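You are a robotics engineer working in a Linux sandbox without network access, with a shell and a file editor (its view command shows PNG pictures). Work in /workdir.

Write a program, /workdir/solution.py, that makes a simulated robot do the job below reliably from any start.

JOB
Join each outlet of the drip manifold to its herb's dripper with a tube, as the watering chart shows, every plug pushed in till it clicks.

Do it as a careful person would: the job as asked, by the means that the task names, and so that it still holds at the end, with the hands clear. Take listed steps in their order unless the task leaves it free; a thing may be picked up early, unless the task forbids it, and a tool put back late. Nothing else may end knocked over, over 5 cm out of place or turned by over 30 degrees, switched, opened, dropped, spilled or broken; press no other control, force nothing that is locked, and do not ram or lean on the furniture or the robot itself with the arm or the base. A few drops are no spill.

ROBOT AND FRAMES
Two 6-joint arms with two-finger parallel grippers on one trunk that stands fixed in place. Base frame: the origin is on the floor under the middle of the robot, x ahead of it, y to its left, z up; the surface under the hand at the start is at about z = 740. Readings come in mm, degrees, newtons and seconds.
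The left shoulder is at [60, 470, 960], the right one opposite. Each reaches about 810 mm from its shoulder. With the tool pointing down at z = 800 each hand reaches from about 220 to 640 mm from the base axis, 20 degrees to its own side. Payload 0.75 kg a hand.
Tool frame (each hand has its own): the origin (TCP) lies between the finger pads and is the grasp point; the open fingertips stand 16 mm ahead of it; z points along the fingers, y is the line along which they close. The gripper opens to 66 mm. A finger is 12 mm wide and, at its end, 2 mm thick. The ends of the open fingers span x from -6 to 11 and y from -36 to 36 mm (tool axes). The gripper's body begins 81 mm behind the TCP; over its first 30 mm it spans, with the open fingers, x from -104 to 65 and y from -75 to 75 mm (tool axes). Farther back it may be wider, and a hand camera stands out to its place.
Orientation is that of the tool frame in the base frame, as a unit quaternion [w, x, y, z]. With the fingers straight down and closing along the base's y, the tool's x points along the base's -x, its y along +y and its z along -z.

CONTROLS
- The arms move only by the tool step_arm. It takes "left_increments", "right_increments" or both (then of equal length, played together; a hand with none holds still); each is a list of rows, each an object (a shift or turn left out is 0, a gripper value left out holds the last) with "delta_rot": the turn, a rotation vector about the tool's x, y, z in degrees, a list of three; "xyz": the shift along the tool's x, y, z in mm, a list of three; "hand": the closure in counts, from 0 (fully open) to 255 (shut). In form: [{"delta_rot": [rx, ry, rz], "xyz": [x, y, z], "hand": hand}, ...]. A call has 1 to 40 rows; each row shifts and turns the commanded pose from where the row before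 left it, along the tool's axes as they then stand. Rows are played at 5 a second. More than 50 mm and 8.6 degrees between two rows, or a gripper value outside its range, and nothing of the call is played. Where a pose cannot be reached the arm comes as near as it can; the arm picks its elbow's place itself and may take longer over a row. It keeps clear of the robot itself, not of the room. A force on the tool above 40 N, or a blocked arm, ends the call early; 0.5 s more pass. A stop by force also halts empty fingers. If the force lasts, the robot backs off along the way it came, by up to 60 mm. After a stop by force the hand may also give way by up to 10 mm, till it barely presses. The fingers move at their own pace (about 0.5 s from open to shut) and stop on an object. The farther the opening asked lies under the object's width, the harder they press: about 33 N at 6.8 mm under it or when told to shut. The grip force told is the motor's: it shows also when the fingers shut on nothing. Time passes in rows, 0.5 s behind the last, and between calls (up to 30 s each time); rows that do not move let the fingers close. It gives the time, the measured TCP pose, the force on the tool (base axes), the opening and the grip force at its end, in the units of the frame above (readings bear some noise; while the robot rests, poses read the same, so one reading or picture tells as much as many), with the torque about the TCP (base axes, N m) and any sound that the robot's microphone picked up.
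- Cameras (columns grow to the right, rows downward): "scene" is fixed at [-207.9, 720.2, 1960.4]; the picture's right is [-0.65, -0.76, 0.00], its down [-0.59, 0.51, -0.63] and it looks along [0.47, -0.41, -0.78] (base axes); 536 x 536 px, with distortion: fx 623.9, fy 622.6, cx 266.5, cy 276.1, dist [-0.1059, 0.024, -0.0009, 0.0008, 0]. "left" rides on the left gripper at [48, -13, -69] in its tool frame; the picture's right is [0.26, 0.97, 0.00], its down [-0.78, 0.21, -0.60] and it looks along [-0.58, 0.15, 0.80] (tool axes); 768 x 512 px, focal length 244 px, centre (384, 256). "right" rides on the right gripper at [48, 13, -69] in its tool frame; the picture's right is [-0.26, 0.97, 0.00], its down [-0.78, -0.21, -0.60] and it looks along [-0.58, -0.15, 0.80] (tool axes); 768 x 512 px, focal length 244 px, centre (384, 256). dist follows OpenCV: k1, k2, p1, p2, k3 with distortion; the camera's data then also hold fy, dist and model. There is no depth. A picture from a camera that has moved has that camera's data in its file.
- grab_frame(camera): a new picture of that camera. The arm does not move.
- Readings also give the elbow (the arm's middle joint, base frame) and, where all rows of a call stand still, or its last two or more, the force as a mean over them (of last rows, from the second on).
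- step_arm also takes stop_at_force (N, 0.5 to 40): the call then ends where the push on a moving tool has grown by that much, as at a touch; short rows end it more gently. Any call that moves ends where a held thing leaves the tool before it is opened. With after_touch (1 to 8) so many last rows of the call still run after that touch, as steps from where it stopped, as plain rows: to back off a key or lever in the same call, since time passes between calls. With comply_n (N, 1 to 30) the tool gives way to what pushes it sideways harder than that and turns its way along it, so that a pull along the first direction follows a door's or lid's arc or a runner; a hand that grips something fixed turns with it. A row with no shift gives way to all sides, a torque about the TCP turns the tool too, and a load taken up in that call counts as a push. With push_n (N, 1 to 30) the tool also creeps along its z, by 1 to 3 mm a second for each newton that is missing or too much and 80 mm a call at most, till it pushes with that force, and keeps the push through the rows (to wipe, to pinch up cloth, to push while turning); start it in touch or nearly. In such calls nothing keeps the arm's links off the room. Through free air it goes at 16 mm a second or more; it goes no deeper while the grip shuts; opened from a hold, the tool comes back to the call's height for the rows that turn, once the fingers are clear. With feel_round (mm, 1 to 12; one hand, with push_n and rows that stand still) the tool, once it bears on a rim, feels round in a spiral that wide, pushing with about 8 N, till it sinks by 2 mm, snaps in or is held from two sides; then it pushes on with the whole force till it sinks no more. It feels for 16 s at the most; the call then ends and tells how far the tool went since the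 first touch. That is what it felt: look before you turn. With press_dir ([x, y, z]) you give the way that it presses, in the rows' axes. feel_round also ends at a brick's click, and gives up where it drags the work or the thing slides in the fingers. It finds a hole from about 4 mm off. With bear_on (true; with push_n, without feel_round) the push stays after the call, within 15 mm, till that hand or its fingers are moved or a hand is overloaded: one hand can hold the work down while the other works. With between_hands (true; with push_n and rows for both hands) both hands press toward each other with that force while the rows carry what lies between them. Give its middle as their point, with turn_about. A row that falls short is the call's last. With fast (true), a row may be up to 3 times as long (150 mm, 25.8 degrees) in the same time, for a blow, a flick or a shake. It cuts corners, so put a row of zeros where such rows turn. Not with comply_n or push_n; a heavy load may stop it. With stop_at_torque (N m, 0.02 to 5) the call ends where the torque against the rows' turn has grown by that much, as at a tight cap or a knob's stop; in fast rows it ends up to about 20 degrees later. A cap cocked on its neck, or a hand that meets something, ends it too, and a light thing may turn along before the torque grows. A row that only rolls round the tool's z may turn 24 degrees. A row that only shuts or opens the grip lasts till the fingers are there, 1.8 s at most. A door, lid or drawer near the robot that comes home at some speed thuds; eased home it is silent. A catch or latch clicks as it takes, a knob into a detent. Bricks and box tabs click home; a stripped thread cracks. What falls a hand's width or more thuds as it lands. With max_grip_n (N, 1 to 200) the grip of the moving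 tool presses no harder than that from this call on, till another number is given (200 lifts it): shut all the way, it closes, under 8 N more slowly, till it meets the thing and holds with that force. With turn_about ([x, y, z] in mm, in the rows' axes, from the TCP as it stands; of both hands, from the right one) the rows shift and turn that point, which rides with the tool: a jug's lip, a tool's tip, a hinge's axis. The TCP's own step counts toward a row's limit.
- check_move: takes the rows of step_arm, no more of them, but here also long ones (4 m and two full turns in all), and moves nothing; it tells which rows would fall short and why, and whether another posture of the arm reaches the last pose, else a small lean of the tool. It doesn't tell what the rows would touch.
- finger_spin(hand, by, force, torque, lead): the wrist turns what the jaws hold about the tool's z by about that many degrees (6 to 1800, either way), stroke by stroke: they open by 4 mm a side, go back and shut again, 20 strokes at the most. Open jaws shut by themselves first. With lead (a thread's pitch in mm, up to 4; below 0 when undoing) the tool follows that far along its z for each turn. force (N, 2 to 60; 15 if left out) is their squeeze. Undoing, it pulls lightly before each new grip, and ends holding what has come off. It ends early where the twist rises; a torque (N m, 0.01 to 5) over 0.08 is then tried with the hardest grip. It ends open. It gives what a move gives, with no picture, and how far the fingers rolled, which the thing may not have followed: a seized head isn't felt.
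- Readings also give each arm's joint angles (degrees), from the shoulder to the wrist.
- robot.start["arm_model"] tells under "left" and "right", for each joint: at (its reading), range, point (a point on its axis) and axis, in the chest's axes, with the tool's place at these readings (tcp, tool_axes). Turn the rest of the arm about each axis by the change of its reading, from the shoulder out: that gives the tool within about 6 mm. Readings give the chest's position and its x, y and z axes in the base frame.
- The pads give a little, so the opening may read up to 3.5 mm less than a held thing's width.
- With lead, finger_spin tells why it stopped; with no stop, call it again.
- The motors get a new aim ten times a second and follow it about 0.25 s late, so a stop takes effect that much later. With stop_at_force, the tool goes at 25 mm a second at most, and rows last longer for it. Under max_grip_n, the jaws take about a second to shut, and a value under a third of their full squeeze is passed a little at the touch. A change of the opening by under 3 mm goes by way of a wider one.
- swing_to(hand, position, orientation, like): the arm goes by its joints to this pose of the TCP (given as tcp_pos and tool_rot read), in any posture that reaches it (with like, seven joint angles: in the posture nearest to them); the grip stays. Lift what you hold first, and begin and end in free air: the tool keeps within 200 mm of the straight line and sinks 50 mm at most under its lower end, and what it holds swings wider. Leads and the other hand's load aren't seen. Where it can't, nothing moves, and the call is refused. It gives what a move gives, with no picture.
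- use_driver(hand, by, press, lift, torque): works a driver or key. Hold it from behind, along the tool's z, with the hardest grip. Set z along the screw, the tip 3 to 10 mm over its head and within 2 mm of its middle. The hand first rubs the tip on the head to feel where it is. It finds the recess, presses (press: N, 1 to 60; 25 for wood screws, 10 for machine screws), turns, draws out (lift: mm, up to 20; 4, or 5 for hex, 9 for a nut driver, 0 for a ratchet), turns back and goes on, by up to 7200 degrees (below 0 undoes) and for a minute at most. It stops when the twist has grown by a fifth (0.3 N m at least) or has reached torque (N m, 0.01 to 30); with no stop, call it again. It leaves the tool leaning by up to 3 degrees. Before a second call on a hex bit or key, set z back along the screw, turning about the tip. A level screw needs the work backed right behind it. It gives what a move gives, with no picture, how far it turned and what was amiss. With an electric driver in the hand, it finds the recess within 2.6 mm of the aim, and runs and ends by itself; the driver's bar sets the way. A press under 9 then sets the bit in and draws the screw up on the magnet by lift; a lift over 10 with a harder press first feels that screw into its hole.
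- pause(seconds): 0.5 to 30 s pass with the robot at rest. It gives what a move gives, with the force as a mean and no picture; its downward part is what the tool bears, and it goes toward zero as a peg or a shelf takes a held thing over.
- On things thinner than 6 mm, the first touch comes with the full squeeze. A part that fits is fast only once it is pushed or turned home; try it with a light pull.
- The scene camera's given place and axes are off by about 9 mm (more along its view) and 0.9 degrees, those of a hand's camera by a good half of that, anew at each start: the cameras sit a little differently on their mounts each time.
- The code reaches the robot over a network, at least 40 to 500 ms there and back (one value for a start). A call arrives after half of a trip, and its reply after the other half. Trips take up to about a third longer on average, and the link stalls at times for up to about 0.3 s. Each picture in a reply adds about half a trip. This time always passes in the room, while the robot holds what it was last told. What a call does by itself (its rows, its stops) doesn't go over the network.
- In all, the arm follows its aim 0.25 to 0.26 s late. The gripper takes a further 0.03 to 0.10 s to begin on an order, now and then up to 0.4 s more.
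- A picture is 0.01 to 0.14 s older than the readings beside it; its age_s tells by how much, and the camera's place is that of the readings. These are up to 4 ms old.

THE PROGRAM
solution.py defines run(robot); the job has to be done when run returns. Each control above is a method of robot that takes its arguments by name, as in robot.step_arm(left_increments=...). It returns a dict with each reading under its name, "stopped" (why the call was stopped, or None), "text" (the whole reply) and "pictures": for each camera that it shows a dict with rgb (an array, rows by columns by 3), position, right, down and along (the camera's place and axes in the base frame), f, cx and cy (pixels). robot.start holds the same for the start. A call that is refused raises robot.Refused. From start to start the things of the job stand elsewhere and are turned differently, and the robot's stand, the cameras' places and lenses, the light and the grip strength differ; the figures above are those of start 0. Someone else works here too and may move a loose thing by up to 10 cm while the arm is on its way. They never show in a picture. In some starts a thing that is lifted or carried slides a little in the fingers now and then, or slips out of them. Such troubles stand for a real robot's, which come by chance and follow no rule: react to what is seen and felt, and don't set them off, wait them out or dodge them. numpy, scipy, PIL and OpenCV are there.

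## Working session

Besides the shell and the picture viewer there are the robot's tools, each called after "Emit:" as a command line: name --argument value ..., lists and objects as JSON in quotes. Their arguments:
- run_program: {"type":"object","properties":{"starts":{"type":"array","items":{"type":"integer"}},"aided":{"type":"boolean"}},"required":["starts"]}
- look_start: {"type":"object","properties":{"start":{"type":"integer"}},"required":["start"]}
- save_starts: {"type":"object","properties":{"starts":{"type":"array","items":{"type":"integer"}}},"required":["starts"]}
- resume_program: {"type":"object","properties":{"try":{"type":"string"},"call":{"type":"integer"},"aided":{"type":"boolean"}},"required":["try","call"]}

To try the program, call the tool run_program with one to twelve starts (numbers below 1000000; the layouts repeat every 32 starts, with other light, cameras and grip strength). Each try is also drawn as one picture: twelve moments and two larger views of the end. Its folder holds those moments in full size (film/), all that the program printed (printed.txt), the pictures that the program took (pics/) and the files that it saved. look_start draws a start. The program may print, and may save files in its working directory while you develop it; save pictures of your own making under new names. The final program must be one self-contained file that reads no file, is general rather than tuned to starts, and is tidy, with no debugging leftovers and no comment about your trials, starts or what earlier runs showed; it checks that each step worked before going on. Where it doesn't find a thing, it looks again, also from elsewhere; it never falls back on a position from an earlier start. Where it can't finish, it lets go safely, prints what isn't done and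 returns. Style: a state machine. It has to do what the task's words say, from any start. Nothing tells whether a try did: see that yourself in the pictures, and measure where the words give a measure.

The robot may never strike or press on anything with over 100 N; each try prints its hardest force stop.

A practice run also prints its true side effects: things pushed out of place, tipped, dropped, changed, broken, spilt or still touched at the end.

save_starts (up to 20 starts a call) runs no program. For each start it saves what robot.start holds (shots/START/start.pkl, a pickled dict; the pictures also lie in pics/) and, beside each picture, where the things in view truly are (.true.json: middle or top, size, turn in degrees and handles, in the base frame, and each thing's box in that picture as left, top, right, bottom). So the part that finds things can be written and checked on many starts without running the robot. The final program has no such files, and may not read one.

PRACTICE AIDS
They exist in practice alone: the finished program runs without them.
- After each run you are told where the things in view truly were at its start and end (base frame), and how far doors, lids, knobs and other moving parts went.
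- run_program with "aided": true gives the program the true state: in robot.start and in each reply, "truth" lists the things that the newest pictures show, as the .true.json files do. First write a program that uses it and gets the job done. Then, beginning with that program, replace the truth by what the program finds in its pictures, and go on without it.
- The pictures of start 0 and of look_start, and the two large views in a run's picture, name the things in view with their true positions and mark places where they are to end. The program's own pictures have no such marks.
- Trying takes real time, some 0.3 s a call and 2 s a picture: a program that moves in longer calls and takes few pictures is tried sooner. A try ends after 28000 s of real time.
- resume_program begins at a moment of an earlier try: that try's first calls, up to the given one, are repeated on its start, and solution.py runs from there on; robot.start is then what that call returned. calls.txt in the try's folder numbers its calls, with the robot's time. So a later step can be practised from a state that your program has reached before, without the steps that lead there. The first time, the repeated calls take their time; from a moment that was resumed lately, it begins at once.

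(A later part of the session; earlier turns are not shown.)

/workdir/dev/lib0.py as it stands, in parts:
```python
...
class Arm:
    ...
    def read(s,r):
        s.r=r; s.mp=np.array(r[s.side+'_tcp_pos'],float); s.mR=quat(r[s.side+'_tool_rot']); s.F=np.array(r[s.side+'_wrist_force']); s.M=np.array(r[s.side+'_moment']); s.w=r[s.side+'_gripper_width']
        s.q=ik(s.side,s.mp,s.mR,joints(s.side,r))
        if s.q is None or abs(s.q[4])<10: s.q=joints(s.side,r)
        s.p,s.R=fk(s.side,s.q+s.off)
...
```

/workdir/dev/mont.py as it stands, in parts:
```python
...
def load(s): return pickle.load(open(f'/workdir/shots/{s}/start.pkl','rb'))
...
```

```bash
mkdir -p /workdir/dev/src; cd /workdir/dev/src; cat > a_head.py <<'E'
"""Joins each outlet of the drip manifold to its herb's dripper, as the chart shows.

The hands share the work on a tube. The holder picks it up just behind one plug and lets the
other plug hang; the inserter takes that plug in the air and pushes it into the dripper, then
takes the first plug from the holder and pushes it into the outlet.

Lengths are in mm, angles in degrees, forces in newtons; places are in the base frame.
"""
from dataclasses import dataclass

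import cv2
import numpy as np
from scipy.optimize import least_squares, linear_sum_assignment
from scipy.spatial.transform import Rotation

TABLE_Z = 740.0
UP = np.array([0.0, 0.0, 1.0])


class Setback(Exception):
    """A step did not have the result that it should have had."""


# ---------------------------------------------------------------------------------- geometry

def unit(vector):
    vector = np.asarray(vector, float)
    return vector / np.linalg.norm(vector, axis=-1, keepdims=True)


def norm(vector):
    return float(np.linalg.norm(vector))


def turn(rotation_vector):
    return cv2.Rodrigues(np.radians(np.asarray(rotation_vector, float)))[0]


def turn_of(matrix):
    return np.degrees(Rotation.from_matrix(matrix).as_rotvec())


def about_y(angle):
    c, s = np.cos(np.radians(angle)), np.sin(np.radians(angle))
    return np.array([[c, 0, s], [0, 1, 0], [-s, 0, c]])


def about_z(angle):
    c, s = np.cos(np.radians(angle)), np.sin(np.radians(angle))
    return np.array([[c, -s, 0], [s, c, 0], [0, 0, 1]])


def heading(azimuth):
    return about_z(azimuth)[:, 0]


def azimuth_of(vector):
    return float(np.degrees(np.arctan2(vector[1], vector[0])))


def angle_between(a, b):
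    return float(np.degrees(np.arccos(np.clip(unit(a) @ unit(b), -1, 1))))


def aligning(a, b):
    """The smallest rotation that takes direction a to direction b."""
    axis = np.cross(a, b)
    return turn(axis / max(norm(axis), 1e-9) * angle_between(a, b))


def pointing(azimuth, pitch):
    """Tool axes: the fingers are raised by pitch from straight down, the camera below them."""
    return about_z(azimuth) @ about_y(-pitch) @ np.diag([-1.0, 1.0, -1.0])


E
cat > b_arm.py <<'E'
# -------------------------------------------------------------------------------------- arms

UPPER_ARM, ELBOW_OFFSET, FOREARM, HAND = 305.9, 11.31, 300.0, 199.8
JOINT_LOW = np.array([-170, -100, 5, -170, -100, -170.0])
JOINT_HIGH = np.array([170, 67, 170, 170, 121, 170.0])
DEAD_BAND = np.array([0.3, 0.6, 0.5, 0.15, 0.15, 0.15])
FINGER_TIP, PAD_MIDDLE, FULL_OPENING = 16.0, 2.5, 66.0


class Arm:
    """One arm with its hand and camera.

    joints is what the motors read, offsets what they are off by, and aim what they were last
    told; position and axes are the best knowledge of the true tool pose.
    """

    def __init__(self, robot, side):
        self.robot, self.side = robot, side
        self.sign = 1 if side == "left" else -1
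        self.shoulder = np.array([60.0, 470.0 * self.sign, 960.0])
        self.offsets = np.zeros(6)
        self.tool_shift = np.zeros(3)
        self.heard = ""
        position, axes = self._take_readings(robot.start)
        self.aim = self.joints.copy()
        camera = robot.start["pictures"][side]
        self.told_mount = (axes.T @ (np.array(camera["position"]) - position),
                           axes.T @ camera_axes(camera))
        self.mount = self.told_mount

    def forward(self, joints):
        waist = about_z(joints[0])
        forearm = waist @ about_y(joints[1] + joints[2])
        axes = forearm @ about_z(joints[3]) @ about_y(joints[4]) @ about_z(joints[5])
        elbow = self.shoulder + UPPER_ARM * (waist @ about_y(joints[1] + ELBOW_OFFSET))[:, 2]
        return elbow + FOREARM * forearm[:, 2] + HAND * axes[:, 2], axes

    def true_pose(self, joints):
        position, axes = self.forward(joints + self.offsets)
        return position + axes @ self.tool_shift, axes

    def solve(self, position, axes):
        """The joint readings at which the tool truly has this pose, or None."""
        wrist = position - axes @ (self.tool_shift + [0, 0, HAND]) - self.shoulder
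        span = norm(wrist)
        if not 150 < span < UPPER_ARM + FOREARM - 4:
            return None
        lean = np.degrees(np.arctan2(np.hypot(wrist[0], wrist[1]), wrist[2]))
        upper, fore = (np.degrees(np.arccos((a * a + span * span - b * b) / (2 * a * span)))
                       for a, b in ((UPPER_ARM, FOREARM), (FOREARM, UPPER_ARM)))
        arm = [azimuth_of(wrist), lean - upper - ELBOW_OFFSET, upper + fore + ELBOW_OFFSET]
        rest = (about_z(arm[0]) @ about_y(lean + fore)).T @ axes
        roll, twist = azimuth_of(rest[:, 2]), azimuth_of([-rest[2, 0], rest[2, 1]])
        bend = np.degrees(np.arccos(np.clip(rest[2, 2], -1, 1)))
        choices = [np.array(arm + wrist_joints) - self.offsets for wrist_joints in
                   ([roll, bend, twist], [roll % 360 - 180, -bend, twist % 360 - 180])]
        choices = [q for q in choices if (q > JOINT_LOW).all() and (q < JOINT_HIGH).all()]
        return min(choices, key=lambda q: abs(q[3] - 0.4 * self.joints[3]), default=None)

    def jacobian(self, joints, point=(0, 0, 0)):
        """Shift of a point on the tool, and turn of the tool, for a degree of each joint."""
        position, axes = self.forward(joints)
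        columns = []
        for step in 0.01 * np.eye(6):
            moved, turned = self.forward(joints + step)
            spin = turned @ axes.T
            columns.append(np.r_[moved - position + (turned - axes) @ point,
                                 np.degrees([spin[2, 1], spin[0, 2], spin[1, 0]])])
        return np.array(columns).T / 0.01

    def _matched(self, joints, position, axes):
        """The coarse joint readings, trimmed to agree with the finer pose reading."""
        model_position, model_axes = self.forward(joints)
        miss = np.r_[position - model_position, turn_of(axes @ model_axes.T)]
        weight = np.array([5, 5, 5, 12, 12, 12.0])
        system = np.vstack([self.jacobian(joints) * weight[:, None], 3 * np.eye(6)])
        return joints + np.linalg.lstsq(system, np.r_[miss * weight, np.zeros(6)], rcond=None)[0]

    def _take_readings(self, reply):
        w, x, y, z = reply[self.side + "_tool_rot"]
        axes = Rotation.from_quat([x, y, z, w]).as_matrix()
        position = np.array(reply[self.side + "_tcp_pos"], float)
        joints = np.delete(np.array(reply[self.side + "_joint angles"], float), 2)
        joints *= [self.sign * -1, 1, 1, self.sign * -1, 1, self.sign * -1]
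        self.joints = self._matched(joints, position, axes)
        self.opening = float(reply[self.side + "_gripper_width"])
        self.force = np.array(reply[self.side + "_wrist_force"], float)
        return position, axes

    @property
    def position(self):
        return self.true_pose(self.joints)[0]

    @property
    def axes(self):
        return self.true_pose(self.joints)[1]

    def look(self):
        camera = self.robot.grab_frame(camera=self.side)["pictures"][self.side]
        axes = camera_axes(camera) @ self.told_mount[1].T
        position = np.array(camera["position"]) - axes @ self.told_mount[0]
        self.joints = self._matched(self.joints, position, axes)
        return Picture(self, camera)

E
cat > c_picture.py <<'E'

# ---------------------------------------------------------------------------------- pictures

def camera_axes(camera):
    left, _, right = np.linalg.svd(np.array([camera["right"], camera["down"], camera["along"]]).T)
    return left @ right


def sample(image, pixels):
    """Bilinear samples of the image at an array of (column, row) pairs."""
    flat = np.asarray(pixels, np.float32).reshape(-1, 2)
    padded = np.zeros((-(-len(flat) // 512) * 512, 2), np.float32)
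    padded[:len(flat)] = flat
    values = cv2.remap(image, padded.reshape(-1, 512, 2), None, cv2.INTER_LINEAR,
                       borderMode=cv2.BORDER_REPLICATE)
    return values.reshape(len(padded), -1)[:len(flat)].reshape(pixels.shape[:-1] + image.shape[2:])


def ramp(value, low, high):
    return np.clip((value - low) / (high - low), 0, 1)


def finger_outline(half_opening, side):
    """Tool-frame corners of a finger's end, each followed by a point up its edge."""
    return np.array([[7.7, 0, FINGER_TIP], [13.0, 11.3, -10], [-2.6, 0, FINGER_TIP],
                     [-10.7, 1.9, -10]]) * [1, side, 1] + [0, side * half_opening, 0]


class Picture:
    """A hand camera's picture, with the joint readings at which it was taken."""

    def __init__(self, arm, camera):
        self.arm, self.joints, self.opening = arm, arm.joints.copy(), arm.opening
        self.rgb = np.asarray(camera["rgb"], np.float32)
        self.focal, self.centre = float(camera["f"]), np.array([camera["cx"], camera["cy"]], float)
        self.size = np.array(self.rgb.shape[1::-1])
        self.place()

    def place(self):
        """Works out the camera's pose from the arm's present calibration."""
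        self.tool_position, self.tool_axes = self.arm.true_pose(self.joints)
        self.position = self.tool_position + self.tool_axes @ self.arm.mount[0]
        self.axes = self.tool_axes @ self.arm.mount[1]

    def pixels(self, in_camera):
        return in_camera[..., :2] / np.maximum(in_camera[..., 2:], 1) * self.focal + self.centre

    def project(self, points):
        return self.pixels((points - self.position) @ self.axes)

    def ray(self, pixels):
        flat = (np.asarray(pixels, float) - self.centre) / self.focal
        return unit(np.concatenate([flat, np.ones(flat.shape[:-1] + (1,))], -1) @ self.axes.T)

    def at_height(self, pixels, height):
        ray = self.ray(pixels)
        return self.position + ray * (height - self.position[2]) / np.minimum(ray[..., 2:], -1e-3)

    def finger_mask(self, sides=(1, -1)):
        """Where the hand's own fingers are in the picture."""
        mask = np.zeros(self.rgb.shape[:2], np.uint8)
        for side in sides:
            tip, outer, far_tip, inner = finger_outline(self.opening / 2, side)
            corners = np.array([tip, far_tip, tip + 2.3 * (outer - tip),
                                far_tip + 3.2 * (inner - far_tip),
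                                tip + [12, side * 45, -60], tip + [0, side * 45, -85]])
            hull = cv2.convexHull(self.project(self.tool_position + corners @ self.tool_axes.T)
                                  .astype(np.float32))
            cv2.fillConvexPoly(mask, np.round(hull).astype(np.int32), 1)
        return mask

    def shows(self, pixels, sides=(1, -1), margin=2):
        inside = ((pixels > margin) & (pixels < self.size - 1 - margin)).all(-1)
        fingers = cv2.dilate(self.finger_mask(sides), np.ones((2 * margin + 1,) * 2, np.uint8))
        return inside & (sample(fingers.astype(np.float32), pixels) < 0.5)

    def flatten(self, origin, across, down, columns, rows):
        """The picture of a plane, sampled from origin in steps across and down; and its mask."""
        grid = (origin + np.arange(columns)[None, :, None] * np.asarray(across, float)
                + np.arange(rows)[:, None, None] * np.asarray(down, float))
        pixels = self.project(grid)
        return sample(self.rgb, pixels), self.shows(pixels)


def calibrate_mount(arm, pictures):
    """Finds the camera's place on the hand from the outline of the open finger ends."""
    brightest = np.max([picture.rgb.max(2) for picture in pictures], 0)
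    project = pictures[0].pixels
    told_position, told_axes = arm.told_mount
    points, normals = [], []
    for side in (1, -1):
        corners = finger_outline(pictures[0].opening / 2, side)
        flat = project((corners - told_position) @ told_axes)
        for a, b, steps in ((0, 2, np.linspace(0.2, 0.8, 6)), (0, 1, np.linspace(0.15, 1, 10)),
                            (2, 3, np.linspace(0.1, 1, 10))):
            normal = unit(flat[b] - flat[a])[::-1] * [1, -1]
            normal *= np.sign((flat[a] - flat.mean(0)) @ normal)
            points.append(corners[a] + steps[:, None] * (corners[b] - corners[a]))
            normals.append(np.tile(normal, (len(steps), 1)))
    points, normals = np.vstack(points), np.vstack(normals)

    def outline(error):
        return project((points - told_position - error[:3]) @ (turn(error[3:]) @ told_axes))

    shifts = np.stack(np.meshgrid(*[np.arange(-16.5, 17, 1.5)] * 3), -1).reshape(-1, 3)
    guesses = project((points - told_position - shifts[:, None]) @ told_axes)
    soft = cv2.GaussianBlur(np.minimum(brightest, 150), (0, 0), 2)
    contrast = (sample(soft, guesses + 4 * normals) - sample(soft, guesses - 4 * normals)).mean(1)
    error = np.r_[shifts[contrast.argmax()], np.zeros(3)]
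    for window in (6, 3):
        steps = np.arange(-window, window + 0.01, 0.25)
        scan = outline(error)[:, None] + steps[:, None] * normals[:, None]
        rise = sample(brightest, scan + normals[:, None]) - sample(brightest, scan - normals[:, None])
        edges, clear = scan[np.arange(len(scan)), rise.argmax(1)], rise.max(1) > 25
        fit = least_squares(lambda e: np.r_[2 * clear * ((outline(e) - edges) * normals).sum(1),
                                            e / [5, 5, 5, 0.35, 0.35, 0.35]], error, loss="soft_l1")
        error = fit.x
    if (clear & (np.abs(fit.fun[:len(clear)]) < 2)).mean() < 0.75:
        raise Setback(f"the {arm.side} finger ends do not stand out in the pictures")
    arm.mount = (told_position + error[:3], turn(error[3:]) @ told_axes)


E
cat > ../off.py <<'E'
# offline harness
import pickle,glob,os,sys,time,numpy as np
np.set_printoptions(precision=2,suppress=True,linewidth=200)
for f in sorted(glob.glob('/workdir/dev/src/[a-y]_*.py')): exec(compile(open(f).read(),f,'exec'))
class Fake:
    def __init__(s,start): s.start=start
    def grab_frame(s,camera): return {'pictures':{camera:s.pic}}
def survey(s,run='018'):
    rb=Fake(pickle.load(open(f'/workdir/shots/{s}/start.pkl','rb'))); A={k:Arm(rb,k) for k in('left','right')}; P=[]
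    first={k:Picture(A[k],rb.start['pictures'][k]) for k in A}
    for d in pickle.load(open(f'/workdir/runs/{run}_start{s}/d.pkl','rb')):
        a=A[d['side']]; a._take_readings(d['reading']); rb.pic=d['pic']; p=a.look(); p.truth=d['truth']; P.append(p)
    calibrate_mount(A['left'],[first['left'],P[0],P[1]]); calibrate_mount(A['right'],[first['right'],P[6],P[7]])
    for p in P: p.place()
    return A,P
def show(ims,n,sc=1,name='m'):
    ims=[np.clip(i,0,255).astype(np.uint8) for i in ims]; ims=[cv2.cvtColor(i,cv2.COLOR_GRAY2BGR) if i.ndim==2 else i[...,::-1] for i in ims]
    h=max(i.shape[0] for i in ims); w=max(i.shape[1] for i in ims); ims=[cv2.copyMakeBorder(np.ascontiguousarray(i),0,h-i.shape[0]+2,0,w-i.shape[1]+2,0) for i in ims]
    while len(ims)%n: ims.append(ims[0]*0)
    m=np.vstack([np.hstack(ims[i:i+n]) for i in range(0,len(ims),n)])
    cv2.imwrite(f'/workdir/dev/{name}.png',cv2.resize(m,None,fx=sc,fy=sc,interpolation=cv2.INTER_AREA if sc<1 else cv2.INTER_CUBIC))
E
cat > ../e.py <<'E'
exec(open('/workdir/dev/off.py').read())
ims=[]
for s in (0,5,8):
    t=time.time(); A,P=survey(s); print(time.time()-t,[a.mount[0] for a in A.values()])
    for i in (2,5,8,9):
        for z in (789.5,819):
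            im,m=P[i].flatten(np.array([610,330,z]),[0,-1,0],[-1,0,0],500,250); ims.append((im*(0.4+0.6*m[...,None]))[(slice(120,250) if z<800 else slice(0,130))])
show(ims[:24],4,0.85)
E
python3 ../e.py
```

```text
0.3408489227294922 [array([ 44.39, -10.79, -71.94]), array([ 40.28,   8.71, -70.14])]
0.261852502822876 [array([ 52.04, -10.34, -70.84]), array([ 55.82,  12.63, -74.1 ])]
0.2377326488494873 [array([ 51.82, -14.07, -66.33]), array([ 42.36,  13.67, -67.83])]
```

View /workdir/dev/m.png

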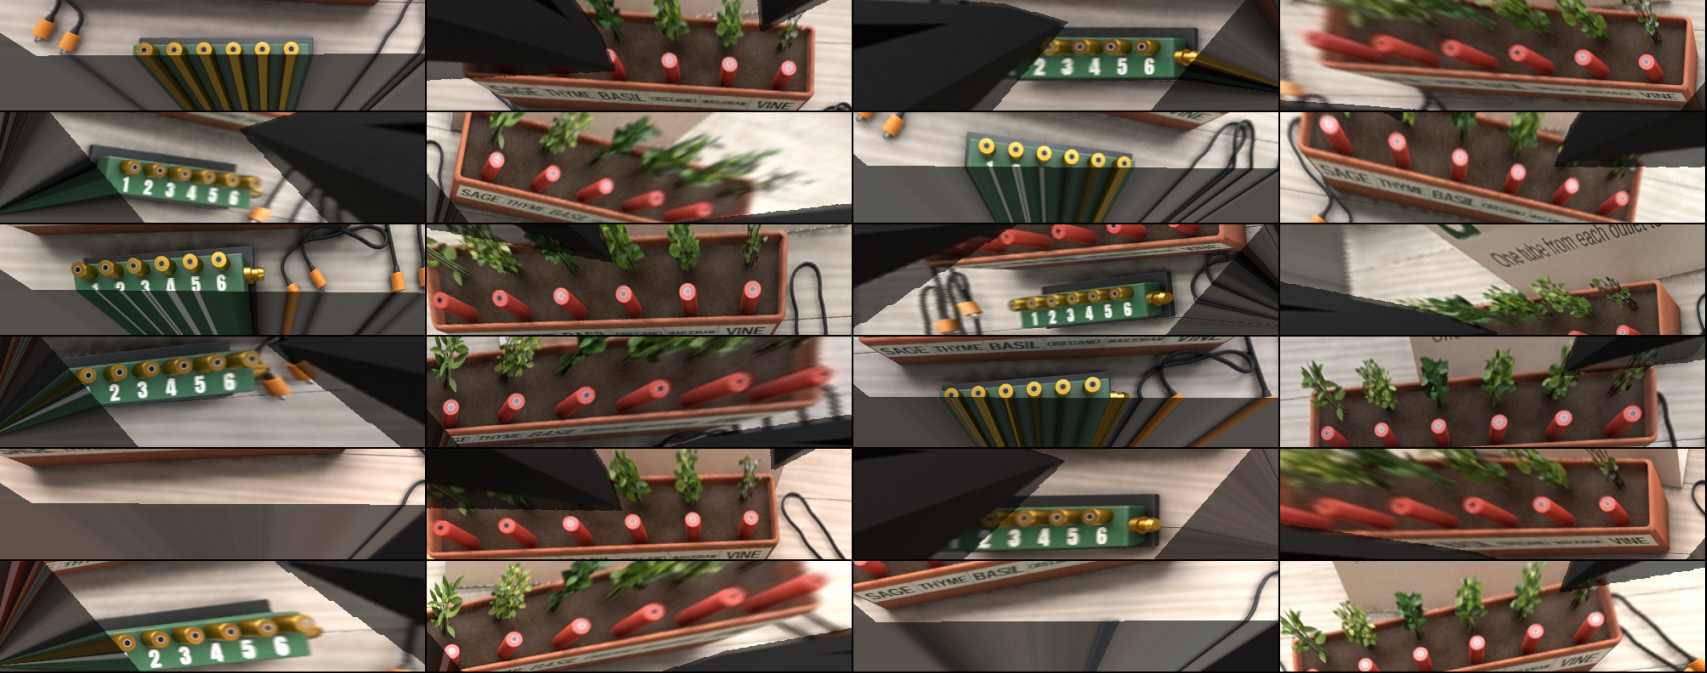

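```bash
cd /workdir/dev; cat > src/d_sockets.py <<'E'
# ----------------------------------------------------------------------------------- sockets

@dataclass
class Row:
    """Six sockets in a line, from left to right."""
    name: str
    spacing: float
    height: float
    rings: tuple
    colour: object
    middle: np.ndarray = None
    azimuth: float = -90.0

    def sockets(self):
        steps = (np.arange(6) - 2.5) * self.spacing
        return np.r_[self.middle, self.height] + steps[:, None] * heading(self.azimuth)


def shades(rgb):
    """How far green lies under red, and blue under green, as shares of red."""
    red = rgb[..., 0] + 12
    return (rgb[..., 0] - rgb[..., 1]) / red, (rgb[..., 1] - rgb[..., 2]) / red


def brass(rgb):
    redder, yellower = shades(rgb)
    return ramp(yellower, 0.15, 0.35) * ramp(redder, -0.04, 0.03) * ramp(redder, 0.4, 0.3)


def red(rgb):
    redder, yellower = shades(rgb)
    return ramp(redder, 0.2, 0.4) * ramp(yellower, 0.14, 0.07)


def ring_score(image, shown, rings, step):
    """For each place of a flattened picture, how well its edges follow circles around it."""
    image = cv2.GaussianBlur(image, (0, 0), 0.45 / step)
    across, down = (cv2.Sobel(image, cv2.CV_32F, *order, scale=1 / (8 * step))
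                    for order in ((1, 0), (0, 1)))
    strength = (across ** 2 + down ** 2).sum(2) + 15 ** 2
    double_cos = (across ** 2 - down ** 2).sum(2) / strength * shown
    double_sin = 2 * (across * down).sum(2) / strength * shown
    reach = int((max(rings) + 2) / step)
    y, x = np.mgrid[-reach:reach + 1, -reach:reach + 1] * step
    bands = [np.exp(-0.5 * ((np.hypot(x, y) - radius) / 0.6) ** 2) for radius in rings]
    kernel = sum(band / band.sum() for band in bands) / len(rings)
    twice = 2 * np.arctan2(y, x)
    return (cv2.filter2D(double_cos.astype(np.float32), -1, kernel * np.cos(twice))
            + cv2.filter2D(double_sin.astype(np.float32), -1, kernel * np.sin(twice)))


def find_sockets(picture, row, around, reach, step=1.0):
    """Tops of such sockets within reach (along x and y) of a place, the clearest first."""
    margin = max(row.rings) + 4
    columns, rows = (2 * int((r + margin) / step) + 1 for r in reach)
    origin = np.array([around[0] - columns // 2 * step, around[1] - rows // 2 * step, row.height])
    image, shown = picture.flatten(origin, [step, 0, 0], [0, step, 0], columns, rows)
    tinted = cv2.blur(row.colour(image) * shown.astype(np.float32), (int(26 / step) | 1,) * 2)
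    score = ring_score(image, shown, row.rings, step) * (tinted > 0.03)
    peaks = (score == cv2.dilate(score, np.ones((int(15 / step) | 1,) * 2))) & (score > 0.3)
    edge = int(margin / step)
    found = []
    for y, x in np.argwhere(peaks[edge:-edge, edge:-edge]) + edge:
        trim = [(line[0] - line[2]) / (2 * (line[0] - 2 * line[1] + line[2]) - 1e-9)
                for line in (score[y, x - 1:x + 2], score[y - 1:y + 2, x])]
        found.append((float(score[y, x]), origin + step * np.array([x + trim[0], y + trim[1], 0])))
    return sorted(found, key=lambda hit: -hit[0])


E
cat > e.py <<'E'
exec(open('/workdir/dev/off.py').read())
O=Row('outlet',34,789.5,(3.5,8.5),brass); Dr=Row('dripper',72,819,(4.5,8.5),red)
ims=[];avg={0:[],1:[]}
for s in range(12):
    A,P=survey(s)
    for i in (2,3,5,8,9,10):
        for k,row in enumerate((O,Dr)):
            f=find_sockets(P[i],row,(480,70),(140,300))
            if s<3: print(s,i,row.name,[(round(a,2),*b[:2].round().astype(int).tolist()) for a,b in f])
            for sc,p in f:
                if sc>.55 and np.linalg.norm(p-P[i].position)<260:
                    d=unit((p-P[i].position)*[1,1,0]); e=np.cross(d,UP)
                    avg[k].append(P[i].flatten(p+15*d-15*e,e*.2,-d*.2,151,151)[0])
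for k in (0,1):
    a=np.array(avg[k]); print(a.shape); ims+=[a.mean(0)]+list(a[::len(a)//19][:19])
    print(a.mean(0)[75,75::3].T.round())
show(ims,10)
E
python3 e.py
```

```text
0 2 outlet [(0.82, 433, -12), (0.81, 433, 22), (0.79, 433, 56), (0.77, 432, 91), (0.76, 432, 126), (0.67, 432, 161)]
0 2 dripper [(0.77, 531, -96), (0.76, 535, -26), (0.75, 540, 45), (0.31, 572, -118)]
0 3 outlet [(0.43, 591, -49), (0.4, 600, 43), (0.32, 601, -115)]
0 3 dripper [(0.71, 542, 174), (0.67, 518, -97), (0.64, 530, 36), (0.64, 523, -31), (0.58, 536, 104), (0.31, 531, -104), (0.31, 546, 244)]
0 5 outlet [(0.58, 435, -8), (0.55, 435, 28), (0.51, 435, 64), (0.36, 613, -98)]
0 5 dripper [(0.77, 538, -101), (0.73, 543, -26), (0.54, 548, 51), (0.37, 554, 130)]
0 8 outlet [(0.68, 426, 172), (0.61, 422, 143), (0.57, 418, 114), (0.51, 415, 85), (0.47, 411, 57), (0.44, 390, 55), (0.41, 393, 80), (0.35, 407, 29), (0.34, 407, 157), (0.34, 603, 126)]
0 8 dripper [(0.81, 554, 248), (0.74, 524, 119), (0.73, 538, 182), (0.46, 508, 59), (0.36, 498, 4)]
0 9 outlet [(0.92, 442, 106), (0.91, 438, 74), (0.9, 451, 174), (0.9, 447, 139), (0.89, 434, 42), (0.74, 430, 12)]
0 9 dripper [(0.76, 524, -13), (0.73, 540, 50), (0.7, 557, 119), (0.67, 510, -72), (0.64, 576, 193), (0.59, 596, 273)]
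0 10 outlet [(0.75, 454, 57), (0.56, 477, 166), (0.43, 448, 26), (0.4, 443, -4), (0.32, 447, 126), (0.32, 431, 128), (0.31, 462, 91), (0.3, 455, 160), (0.3, 442, 95)]
0 10 dripper [(0.49, 547, -34), (0.38, 586, 28), (0.38, 521, -85), (0.31, 538, -79)]
1 2 outlet [(0.89, 439, 107), (0.86, 446, 140), (0.75, 452, 173), (0.74, 432, 74), (0.34, 426, 41)]
1 2 dripper [(0.78, 534, -87), (0.78, 542, 58), (0.76, 538, -15), (0.66, 545, 130), (0.62, 549, 202), (0.54, 553, 274)]
1 3 outlet [(0.85, 447, 184), (0.59, 440, 149), (0.46, 434, 115)]
1 3 dripper [(0.55, 543, 67), (0.55, 549, 144), (0.51, 534, -80), (0.5, 553, 221), (0.46, 538, -7)]
1 5 outlet [(0.58, 410, -3), (0.55, 416, 28), (0.5, 422, 59), (0.42, 428, 90), (0.36, 398, 20), (0.35, 390, -8), (0.34, 418, 101)]
1 5 dripper [(0.77, 522, -91), (0.72, 524, -24), (0.54, 526, 42), (0.44, 528, 107)]
1 8 outlet [(0.69, 452, 169), (0.54, 447, 134), (0.45, 442, 98), (0.43, 435, 65), (0.41, 428, 151), (0.38, 430, 29), (0.31, 410, 25)]
1 8 dripper [(0.81, 550, 274), (0.72, 550, 199), (0.62, 551, 122), (0.42, 552, 44), (0.32, 569, -121)]
1 9 outlet [(0.92, 438, 130), (0.91, 444, 163), (0.89, 432, 97), (0.7, 426, 63), (0.32, 481, -160), (0.31, 469, -192)]
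1 9 dripper [(0.76, 539, 261), (0.75, 539, 192), (0.75, 538, 120), (0.73, 537, -29), (0.71, 537, 47), (0.65, 536, -106)]
1 10 outlet [(0.67, 429, 169), (0.39, 578, 44), (0.37, 582, 130)]
1 10 dripper [(0.69, 512, 192), (0.67, 510, 59), (0.67, 507, -78), (0.66, 511, 126), (0.59, 509, -9), (0.53, 512, 255)]
2 2 outlet []
2 2 dripper [(0.79, 520, 115), (0.79, 523, 188), (0.78, 516, 44), (0.77, 513, -26), (0.74, 510, -94), (0.7, 526, 263)]
2 3 outlet [(0.45, 574, 28), (0.42, 568, -59), (0.4, 581, 116), (0.34, 562, -141)]
2 3 dripper [(0.56, 507, 89), (0.52, 511, 153), (0.5, 502, 27), (0.46, 494, -97), (0.44, 498, -36), (0.39, 514, 216), (0.31, 442, -107)]
2 5 outlet [(0.62, 425, 30), (0.6, 430, 150), (0.59, 427, 69), (0.57, 428, 109), (0.41, 413, 160), (0.34, 412, 124), (0.32, 408, 16)]
2 5 dripper [(0.75, 529, -97), (0.7, 536, -19), (0.58, 542, 63), (0.49, 549, 150), (0.31, 556, 242), (0.3, 505, -137)]
2 8 outlet [(0.66, 426, 183), (0.64, 428, 151), (0.57, 430, 120), (0.57, 432, 89), (0.55, 433, 57), (0.45, 435, 26), (0.39, 411, 162), (0.37, 413, 77), (0.36, 612, -141), (0.34, 612, 251), (0.34, 604, -16), (0.34, 413, 49), (0.3, 616, 193)]
2 8 dripper [(0.79, 524, 267), (0.79, 527, 199), (0.63, 529, 133), (0.5, 533, 68), (0.39, 536, 5), (0.34, 536, -57)]
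2 9 outlet [(0.79, 434, -10), (0.74, 433, 26), (0.73, 431, 60), (0.62, 430, 95), (0.5, 428, 129), (0.4, 426, 163), (0.33, 611, 298)]
2 9 dripper [(0.78, 527, 251), (0.76, 532, 180), (0.71, 538, 106), (0.68, 544, 31), (0.33, 531, -156), (0.32, 549, -47), (0.3, 534, 286)]
2 10 outlet [(0.47, 554, 173), (0.38, 580, -13), (0.37, 568, 85)]
2 10 dripper [(0.61, 501, 92), (0.59, 511, 19), (0.56, 523, -67), (0.56, 492, 157), (0.51, 485, 216), (0.36, 536, -165), (0.3, 508, -170)]
(118, 151, 151, 3)
[[ 81.  81.  82.  83.  97. 148. 201. 202. 205. 207. 208. 209. 209. 208. 190. 138. 104.  95.  90.  88.  88.  88.  88.  89.  89.  89.]
 [ 76.  76.  77.  78.  91. 138. 183. 176. 174. 175. 176. 177. 178. 179. 167. 126. 105. 105. 105. 104. 104. 104. 105. 106. 106. 106.]
 [ 74.  75.  76.  77.  89. 129. 157. 126. 104.  97.  95.  95.  98. 103. 102.  78.  74.  84.  88.  89.  89.  90.  90.  91.  92.  92.]]
(157, 151, 151, 3)
[[197. 198. 199. 203. 214. 234. 246. 242. 240. 243. 245. 245. 243. 234. 207. 160. 114.  88.  79.  75.  74.  73.  73.  74.  74.  75.]
 [188. 188. 189. 190. 195. 207. 207. 183. 167. 164. 164. 164. 163. 156. 134.  96.  65.  52.  52.  54.  54.  55.  55.  56.  56.  57.]
 [191. 192. 192. 193. 198. 208. 207. 181. 164. 160. 159. 159. 158. 150. 127.  87.  55.  42.  41.  43.  43.  43.  44.  45.  45.  45.]]
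```

View /workdir/dev/m.png

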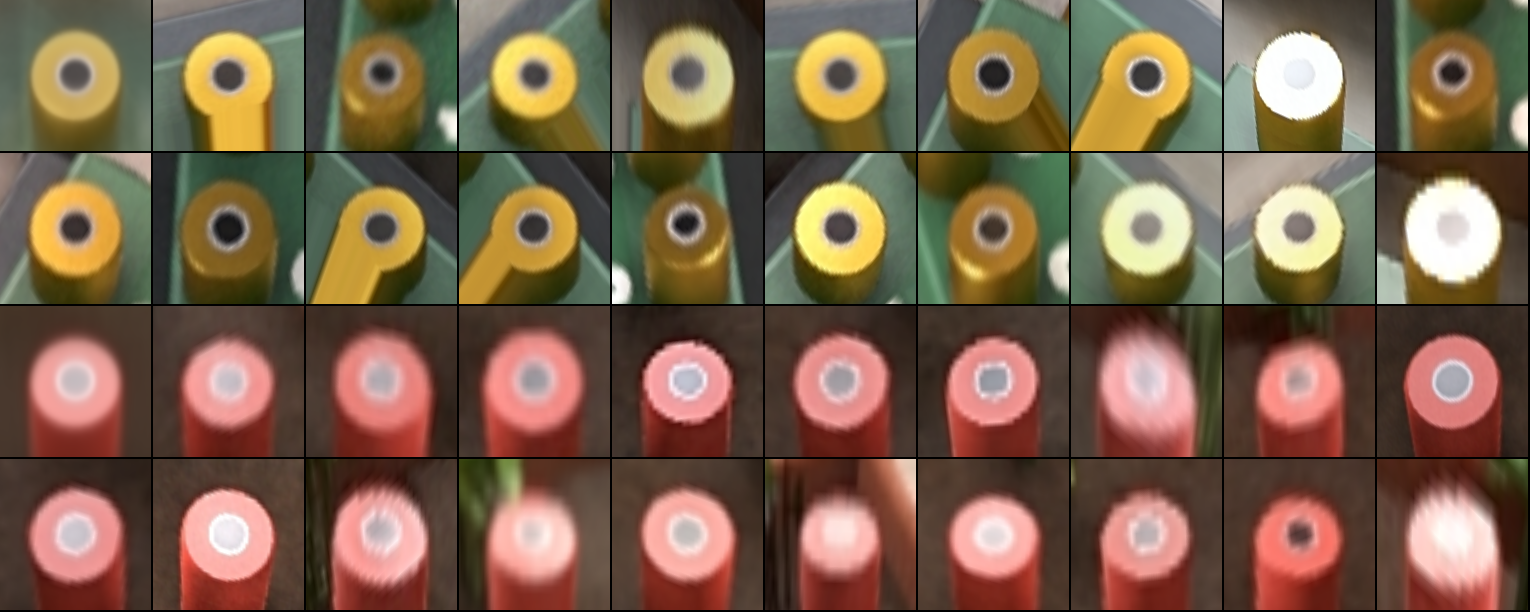

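```bash
cd /workdir/dev; python3 - <<'E'
s=open('src/d_sockets.py').read()
s=s.replace("    rings: tuple\n","").replace("ring_score(image, shown, rings, step)","ring_score(image, shown, step)").replace("max(rings)","SOCKET_RADIUS").replace("for radius in rings]","\n             for radius in (HOLE_RADIUS, SOCKET_RADIUS)]").replace(" / len(rings)"," / len(bands)").replace("max(row.rings)","SOCKET_RADIUS").replace("shown, row.rings, step","shown, step")
s=s.replace("@dataclass","SOCKET_RADIUS, HOLE_RADIUS = 9.0, 3.6\nWORK_MIDDLE, WORK_REACH = (490.0, 70.0), (170.0, 340.0)\n\n\n@dataclass")
s=s.replace("** 2) \n","** 2)\n")
s+='''def six_in_line(hits, row, slack):
    """The clearest six hits that stand evenly spaced from left to right, or None."""
    best, best_score = None, 0.0
    places = np.array([place for _, place in hits])
    for first in places:
        for last in places:
            span = last - first
            if abs(norm(span) / (5 * row.spacing) - 1) > slack or span[1] > -0.7 * norm(span):
                continue
            gaps = np.linalg.norm(first + np.linspace(0, 1, 6)[:, None, None] * span - places, axis=2)
            score = sum(hits[i][0] for i in gaps.argmin(1))
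            if gaps.min(1).max() < 1.4 * slack * row.spacing and score > best_score:
                best, best_score = places[gaps.argmin(1)], score
    return best


def place_row(row, pictures, slack):
    """Sets the row's pose from the first picture that shows all of it, else from all together."""
    hits = [[hit for hit in find_sockets(picture, row, WORK_MIDDLE, WORK_REACH) if hit[0] > 0.42]
            for picture in pictures]
    for some in hits + [sum(hits, [])]:
        six = six_in_line(some, row, slack)
        if six is not None:
            row.middle, row.azimuth = six.mean(0)[:2], azimuth_of(six[-1] - six[0])
            return
    raise Setback(f"the six {row.name}s are not all in sight")


def sightings(picture, row, tolerance, step=0.7):
    """Pairs of socket number and pixel for the row's sockets that are seen near their places."""
    seen = []
    for number, top in enumerate(row.sockets()):
        sight = picture.position - top
        if sight[2] > 0.42 * norm(sight) and picture.shows(picture.project(top[None]), margin=8)[0]:
            hits = find_sockets(picture, row, top, (tolerance, tolerance), step)
            if hits and hits[0][0] > 0.45:
                seen.append((number, picture.project(hits[0][1])))
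    return seen


def calibrate_joints(arms, rows, pictures, tolerance):
    """Fits the joints' offsets and the rows' poses to the sockets seen. Gives the misses in px."""
    seen = [(picture, row, *map(np.array, zip(*pairs))) for picture in pictures for row in rows
            for pairs in [sightings(picture, row, tolerance)] if pairs]
    if any(sum(picture.arm is arm for picture, *_ in seen) < 2 for arm in arms):
        raise Setback("too few sockets are in sight to calibrate the arms")
    spread = np.tile([0.4, 0.4, 0.4, 3, 3, 3, 0.7, 0.7, 0.7], len(arms))

    def misses(values):
        for arm, own in zip(arms, values[:len(spread)].reshape(len(arms), -1)):
            arm.offsets, arm.tool_shift = own[:6].copy(), own[6:].copy()
        for row, own in zip(rows, values[len(spread):].reshape(-1, 3)):
            row.middle, row.azimuth = own[:2].copy(), own[2]
        for picture in pictures:
            picture.place()
        return np.concatenate([(picture.project(row.sockets()[numbers]) - pixels).ravel()
                               for picture, row, numbers, pixels in seen])

    start = np.concatenate([np.r_[arm.offsets, arm.tool_shift] for arm in arms]
                           + [np.r_[row.middle, row.azimuth] for row in rows])
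    fit = least_squares(lambda v: np.r_[misses(v), v[:len(spread)] / spread], start, loss="soft_l1")
    return np.linalg.norm(misses(fit.x).reshape(-1, 2), axis=1)


'''
open('src/d_sockets.py','w').write(s)
E
cat > src/e_plugs.py <<'E'
# ------------------------------------------------------------------------------------- plugs

PLUG_RADIUS, PLUG_LENGTH = 7.0, 24.0
STEM_LENGTH, BOOT_LENGTH, TUBE_RADIUS = 10.0, 8.0, 3.0


@dataclass
class Plug:
    """The middle of a plug's orange body, and the direction from its tube to its stem."""
    middle: np.ndarray
    axis: np.ndarray
    quality: float = 1.0

    def along(self, distance):
        return self.middle + distance * self.axis

    def seen_from(self, position, axes):
        return Plug(axes.T @ (self.middle - position), axes.T @ self.axis, self.quality)

    def carried_by(self, position, axes):
        return Plug(position + axes @ self.middle, axes @ self.axis, self.quality)


def orange(rgb):
    redder, yellower = shades(rgb)
    hue = yellower / np.maximum(redder + yellower, 0.05)
    return (ramp(redder + yellower, 0.35, 0.55) * ramp(hue, 0.28, 0.36) * ramp(hue, 0.7, 0.62)
            * ramp(rgb[..., 0], 35, 55))


def orange_spots(picture, least=25):
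    """The pixels of each patch of the plugs' colour."""
    mask = (orange(cv2.GaussianBlur(picture.rgb, (0, 0), 0.8)) > 0.5).astype(np.uint8)
    mask = cv2.morphologyEx(mask, cv2.MORPH_OPEN, np.ones((3, 3), np.uint8))
    count, labels, stats, _ = cv2.connectedComponentsWithStats(mask, connectivity=4)
    return [np.argwhere(labels[y:y + h, x:x + w] == i)[:, ::-1] + [x, y]
            for i, (x, y, w, h, area) in enumerate(stats) if i and area >= least]


def body_outline(plug, picture):
    """Pixels along the silhouette of the plug's body: side, stem end, side, tube end."""
    sight = picture.position - plug.middle
    height = sight @ plug.axis
    toward = sight - height * plug.axis
    grazing = np.arccos(min(PLUG_RADIUS / norm(toward), 0.9))
    toward = unit(toward)
    aside = np.cross(plug.axis, toward)
    half, line, arc = PLUG_LENGTH / 2, np.linspace(-0.85, 0.85, 9), np.linspace(-0.8, 0.8, 9)

    def rim(end):
        faces_camera = height * end > half
        return np.pi - arc * (np.pi - grazing) if faces_camera else arc * grazing

    angles = np.r_[np.full(9, -grazing), rim(1), np.full(9, grazing), rim(-1)[::-1]]
    heights = half * np.r_[line, np.ones(9), -line, -np.ones(9)]
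    return picture.project(plug.middle + heights[:, None] * plug.axis + PLUG_RADIUS
                           * (np.cos(angles)[:, None] * toward + np.sin(angles)[:, None] * aside))


def body_edges(plug, picture, window, blocked):
    """Where the orange ends, across each pixel of the outline: edges, normals and weights."""
    outline = body_outline(plug, picture)
    normals = unit(np.gradient(outline.reshape(4, 9, 2), axis=1).reshape(-1, 2)[:, ::-1] * [1, -1])
    normals *= np.sign(((outline - outline.mean(0)) * normals).sum(1))[:, None]
    steps = np.arange(-window - 3, window + 3.01, 0.5)
    colours = sample(picture.rgb, outline[:, None] + steps[:, None] * normals[:, None])
    likeness = orange(colours)
    places = np.arange(6, len(steps) - 6)
    drop = sum(likeness[:, places - k] - likeness[:, places + k] for k in (1, 2, 4, 6)) / 4
    change = np.linalg.norm(colours[:, places + 1] - colours[:, places - 1], axis=2)
    best = (drop * (change + 10) * (1 - 0.2 * np.abs(steps[places]) / window)).argmax(1)
    each = np.arange(len(outline))
    near = colours[each[:, None], places[best][:, None] + np.arange(-5, 6)]
    contrast = near[:, 0] - near[:, -1]
    inside = ((near - near[:, -1:]) * contrast[:, None]).sum(2) / ((contrast ** 2).sum(1) + 1)[:, None]
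    offset = steps[places[best]] + 0.5 * (np.clip(inside, 0, 1).sum(1) - 5.5)
    edges = outline + offset[:, None] * normals
    return edges, normals, ramp(drop[each, best], 0.25, 0.6) * picture.shows(edges, blocked, 1)


def fit_plug(guess, pictures, stiffness, windows=(6, 3, 2), blocked=(1, -1)):
    """The pose of the plug that best explains its outline in the pictures.

    stiffness(plug) gives further residuals for what is known beforehand; blocked names the
    fingers that can hide the plug. The quality is the share of the outline that was found.
    """
    first = unit(np.cross(guess.axis, np.eye(3)[np.abs(guess.axis).argmin()]))
    leans = np.radians([first, np.cross(guess.axis, first)])

    def posed(values):
        return Plug(guess.middle + values[:3], unit(guess.axis + values[3:] @ leans))

    values = np.zeros(5)
    for window in windows:
        found = [body_edges(posed(values), picture, window, blocked) for picture in pictures]

        def residuals(trial):
            plug = posed(trial)
            return np.concatenate([2 * weights * ((body_outline(plug, picture) - edges) * normals).sum(1)
                                   for picture, (edges, normals, weights) in zip(pictures, found)]
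                                  + [stiffness(plug)])

        fit = least_squares(residuals, values, loss="soft_l1", max_nfev=15, xtol=1e-3, ftol=1e-3)
        values = fit.x
    weights = np.concatenate([weights for _, _, weights in found])
    plug = posed(values)
    plug.quality = float(((weights > 0.5) & (np.abs(fit.fun[:len(weights)]) < 2.5)).mean())
    return plug


def plugs_on_table(picture):
    """The plugs that lie on the table, each with its stem away from the dark tube."""
    plugs = []
    height = TABLE_Z + PLUG_RADIUS
    for pixels in orange_spots(picture):
        points = picture.at_height(pixels, height)
        middle = points.mean(0)
        spreads, directions = np.linalg.eigh(np.cov(points[:, :2].T))
        if not (4 < spreads[1] ** 0.5 < 16 and norm(middle - picture.position) < 480):
            continue
        long_way = azimuth_of(directions[:, 1])
        fits = [fit_plug(Plug(middle, heading(long_way + swing)), [picture],
                         lambda plug: [3 * (plug.middle[2] - height), 30 * plug.axis[2]], (4, 2))
                for swing in ((0,) if spreads[1] > 4 * spreads[0] else (-30, 30))]
        plug = max(fits, key=lambda fit: fit.quality)
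        beyond = np.array([[plug.along(way * (PLUG_LENGTH / 2 + d)) for d in range(5, 24, 3)]
                           for way in (1, -1)])
        ahead, behind = sample(picture.rgb, picture.project(beyond)).mean((1, 2))
        if ahead < behind:
            plug.axis = -plug.axis
        if plug.quality > 0.5 and min(ahead, behind) < 0.8 * max(ahead, behind):
            plugs.append(plug)
    return plugs


E
cat >> off.py <<'E'
def calibrated(s,run='018',idx=(9,2,3,5,8,10,0,1,6,7)):
    A,P=survey(s,run); arms=list(A.values()); V=[P[i] for i in idx]
    O=Row('outlet',34,789.,brass); Dr=Row('dripper',72,819,red)
    place_row(Dr,V,0.2); calibrate_joints(arms,[Dr],V,30); calibrate_joints(arms,[Dr],V,15)
    place_row(O,V,0.08); calibrate_joints(arms,[Dr,O],V,10); m=calibrate_joints(arms,[Dr,O],V,5)
    for p in P: p.place()
    return A,P,O,Dr,m
E
cat > e.py <<'E'
exec(open('/workdir/dev/off.py').read())
for s in range(12):
    t=time.time()
    try: A,P,O,Dr,m=calibrated(s)
    except Setback as e: print(s,e); continue
    print(s,'n',len(m),'med %.2f max %.1f'%(np.median(m),m.max()),O.middle,'%.0f'%O.azimuth,Dr.middle,'%.0f'%Dr.azimuth,[a.offsets for a in A.values()],'%.1fs'%(time.time()-t))
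    t=time.time()
    for i in (0,1,6,7):
        T=[x for x in P[i].truth if x['name']=='tube plug']; out=[]
        for g in plugs_on_table(P[i]):
            x=min(T,key=lambda x:norm(x['centre']-g.middle)); e=g.middle-1.0*g.axis*-1-x['centre']
            out.append(f"({e[0]:.0f},{e[1]:.0f},{(azimuth_of(-g.axis)-x['yaw']-90+180)%360-180:.0f}|{g.quality:.1f})" if norm(e)<15 else f'?{g.middle[0]:.0f},{g.middle[1]:.0f}|{g.quality:.1f}')
        if i in(0,7): print('    ',i,' '.join(out))
    print('     %.1fs'%(time.time()-t))
E
python3 e.py
```

```text
0 too few sockets are in sight to calibrate the arms
1 n 38 med 0.26 max 0.8 [426.73  93.64] -100 [533.72  98.31] -91 [array([ 0.1 ,  0.21, -0.34,  1.12,  2.02, -0.4 ]), array([-0.05, -0.08, -0.28,  1.58,  0.35, -1.91])] 2.2s
     0 (-3,1,0|0.9) (-4,2,0|0.9) (-1,7,34|0.5)
     7 (-1,4,1|0.9) (-1,4,1|0.9) ?498,-358|0.8 ?496,-320|0.7 ?497,-320|0.7
     0.5s
2 n 39 med 0.38 max 1.2 [418.28  95.8 ] -91 [523.87  81.26] -91 [array([ 1.19, -0.3 , -0.06, -2.51,  2.53,  6.1 ]), array([ 1.46,  0.3 , -0.1 , -3.49,  0.04,  1.08])] 2.1s
     0 (-7,-1,3|0.9) (-7,-0,3|0.9) (-6,-0,8|0.7) (-6,-1,4|0.8)
     7 ?300,-365|0.8 ?308,-401|0.9 (-3,0,-1|0.9) (-3,1,-0|0.9)
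     0.5s
3 n 52 med 0.27 max 1.0 [419.94  86.55] -94 [540.88  92.78] -89 [array([-0.54, -0.06,  0.18,  0.97, -1.36,  0.6 ]), array([-1.6 ,  0.24, -0.78,  3.56,  1.33, -2.95])] 2.3s
     0 (4,2,-4|0.8) (4,3,1|0.8) (4,2,0|0.8) (5,1,0|0.8)
     7 (2,2,-4|0.8) (2,2,-4|0.8) ?446,-341|0.7 ?460,-375|0.6
     0.7s
4 too few sockets are in sight to calibrate the arms
5 too few sockets are in sight to calibrate the arms
6 n 59 med 0.44 max 1.4 [432.3   95.17] -86 [509.89  85.95] -90 [array([ 1.61,  0.15, -0.06, -2.63,  1.99, -1.6 ]), array([-0.1 , -0.36,  0.28,  2.61, -0.58,  2.19])] 2.4s
     0 (-7,2,1|0.8) (-7,2,1|0.8) (-8,2,1|0.8)
     7 (-0,2,0|0.8) (1,2,0|0.8) ?407,-381|0.6 ?413,-418|0.8
     0.7s
7 n 36 med 0.25 max 1.0 [401.2   68.79] -85 [509.41  60.07] -91 [array([-0.34,  0.02, -0.12, -0.41, -1.82, -0.39]), array([-0.43,  0.19, -0.17, -0.77,  1.05, -1.1 ])] 2.1s
     0 (6,-3,0|0.8) (7,-3,0|0.9)
     7 (-0,-2,-1|0.9) (0,-2,0|0.9) (-1,-3,1|0.8) (-1,-3,-0|0.8) (-1,-3,-0|0.9)
     0.4s
8 too few sockets are in sight to calibrate the arms
9 n 54 med 0.33 max 0.8 [470.54  73.17] -99 [574.7   55.38] -95 [array([ 0.07, -0.06,  0.05, -0.96, -1.86,  0.11]), array([-1.49,  0.05, -0.27,  2.83,  0.36,  1.8 ])] 2.2s
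     0 (7,-2,-2|0.8) (7,-1,-2|0.8)
     7 
     0.4s
10 n 50 med 0.39 max 1.1 [407.65  91.59] -99 [523.29  87.88] -90 [array([ 2.19, -0.22,  0.04, -4.37,  1.96,  4.2 ]), array([-0.94, -0.21,  0.25,  3.46, -0.69, -1.39])] 2.4s
     0 (-2,-1,-1|0.9) (-2,-1,-1|0.9) (-1,1,1|0.9) (-4,3,0|0.8) (-1,3,-0|0.7) ?433,102|0.6 (-4,2,1|0.8) (-1,0,4|0.8)
     7 ?320,-357|0.9 ?327,-394|0.9
     0.6s
11 n 42 med 0.38 max 3.1 [404.15  87.46] -98 [523.53  78.19] -92 [array([ 0.15, -0.13,  0.11, -0.14,  0.15,  0.76]), array([ 0.14,  0.42, -0.57, -0.51,  0.15, -1.95])] 2.3s
     0 (-1,1,-0|0.8) (-1,1,-0|0.6)
     7 (1,2,2|0.8) (1,3,-22|1.0) ?404,42|0.7
     0.6s
```

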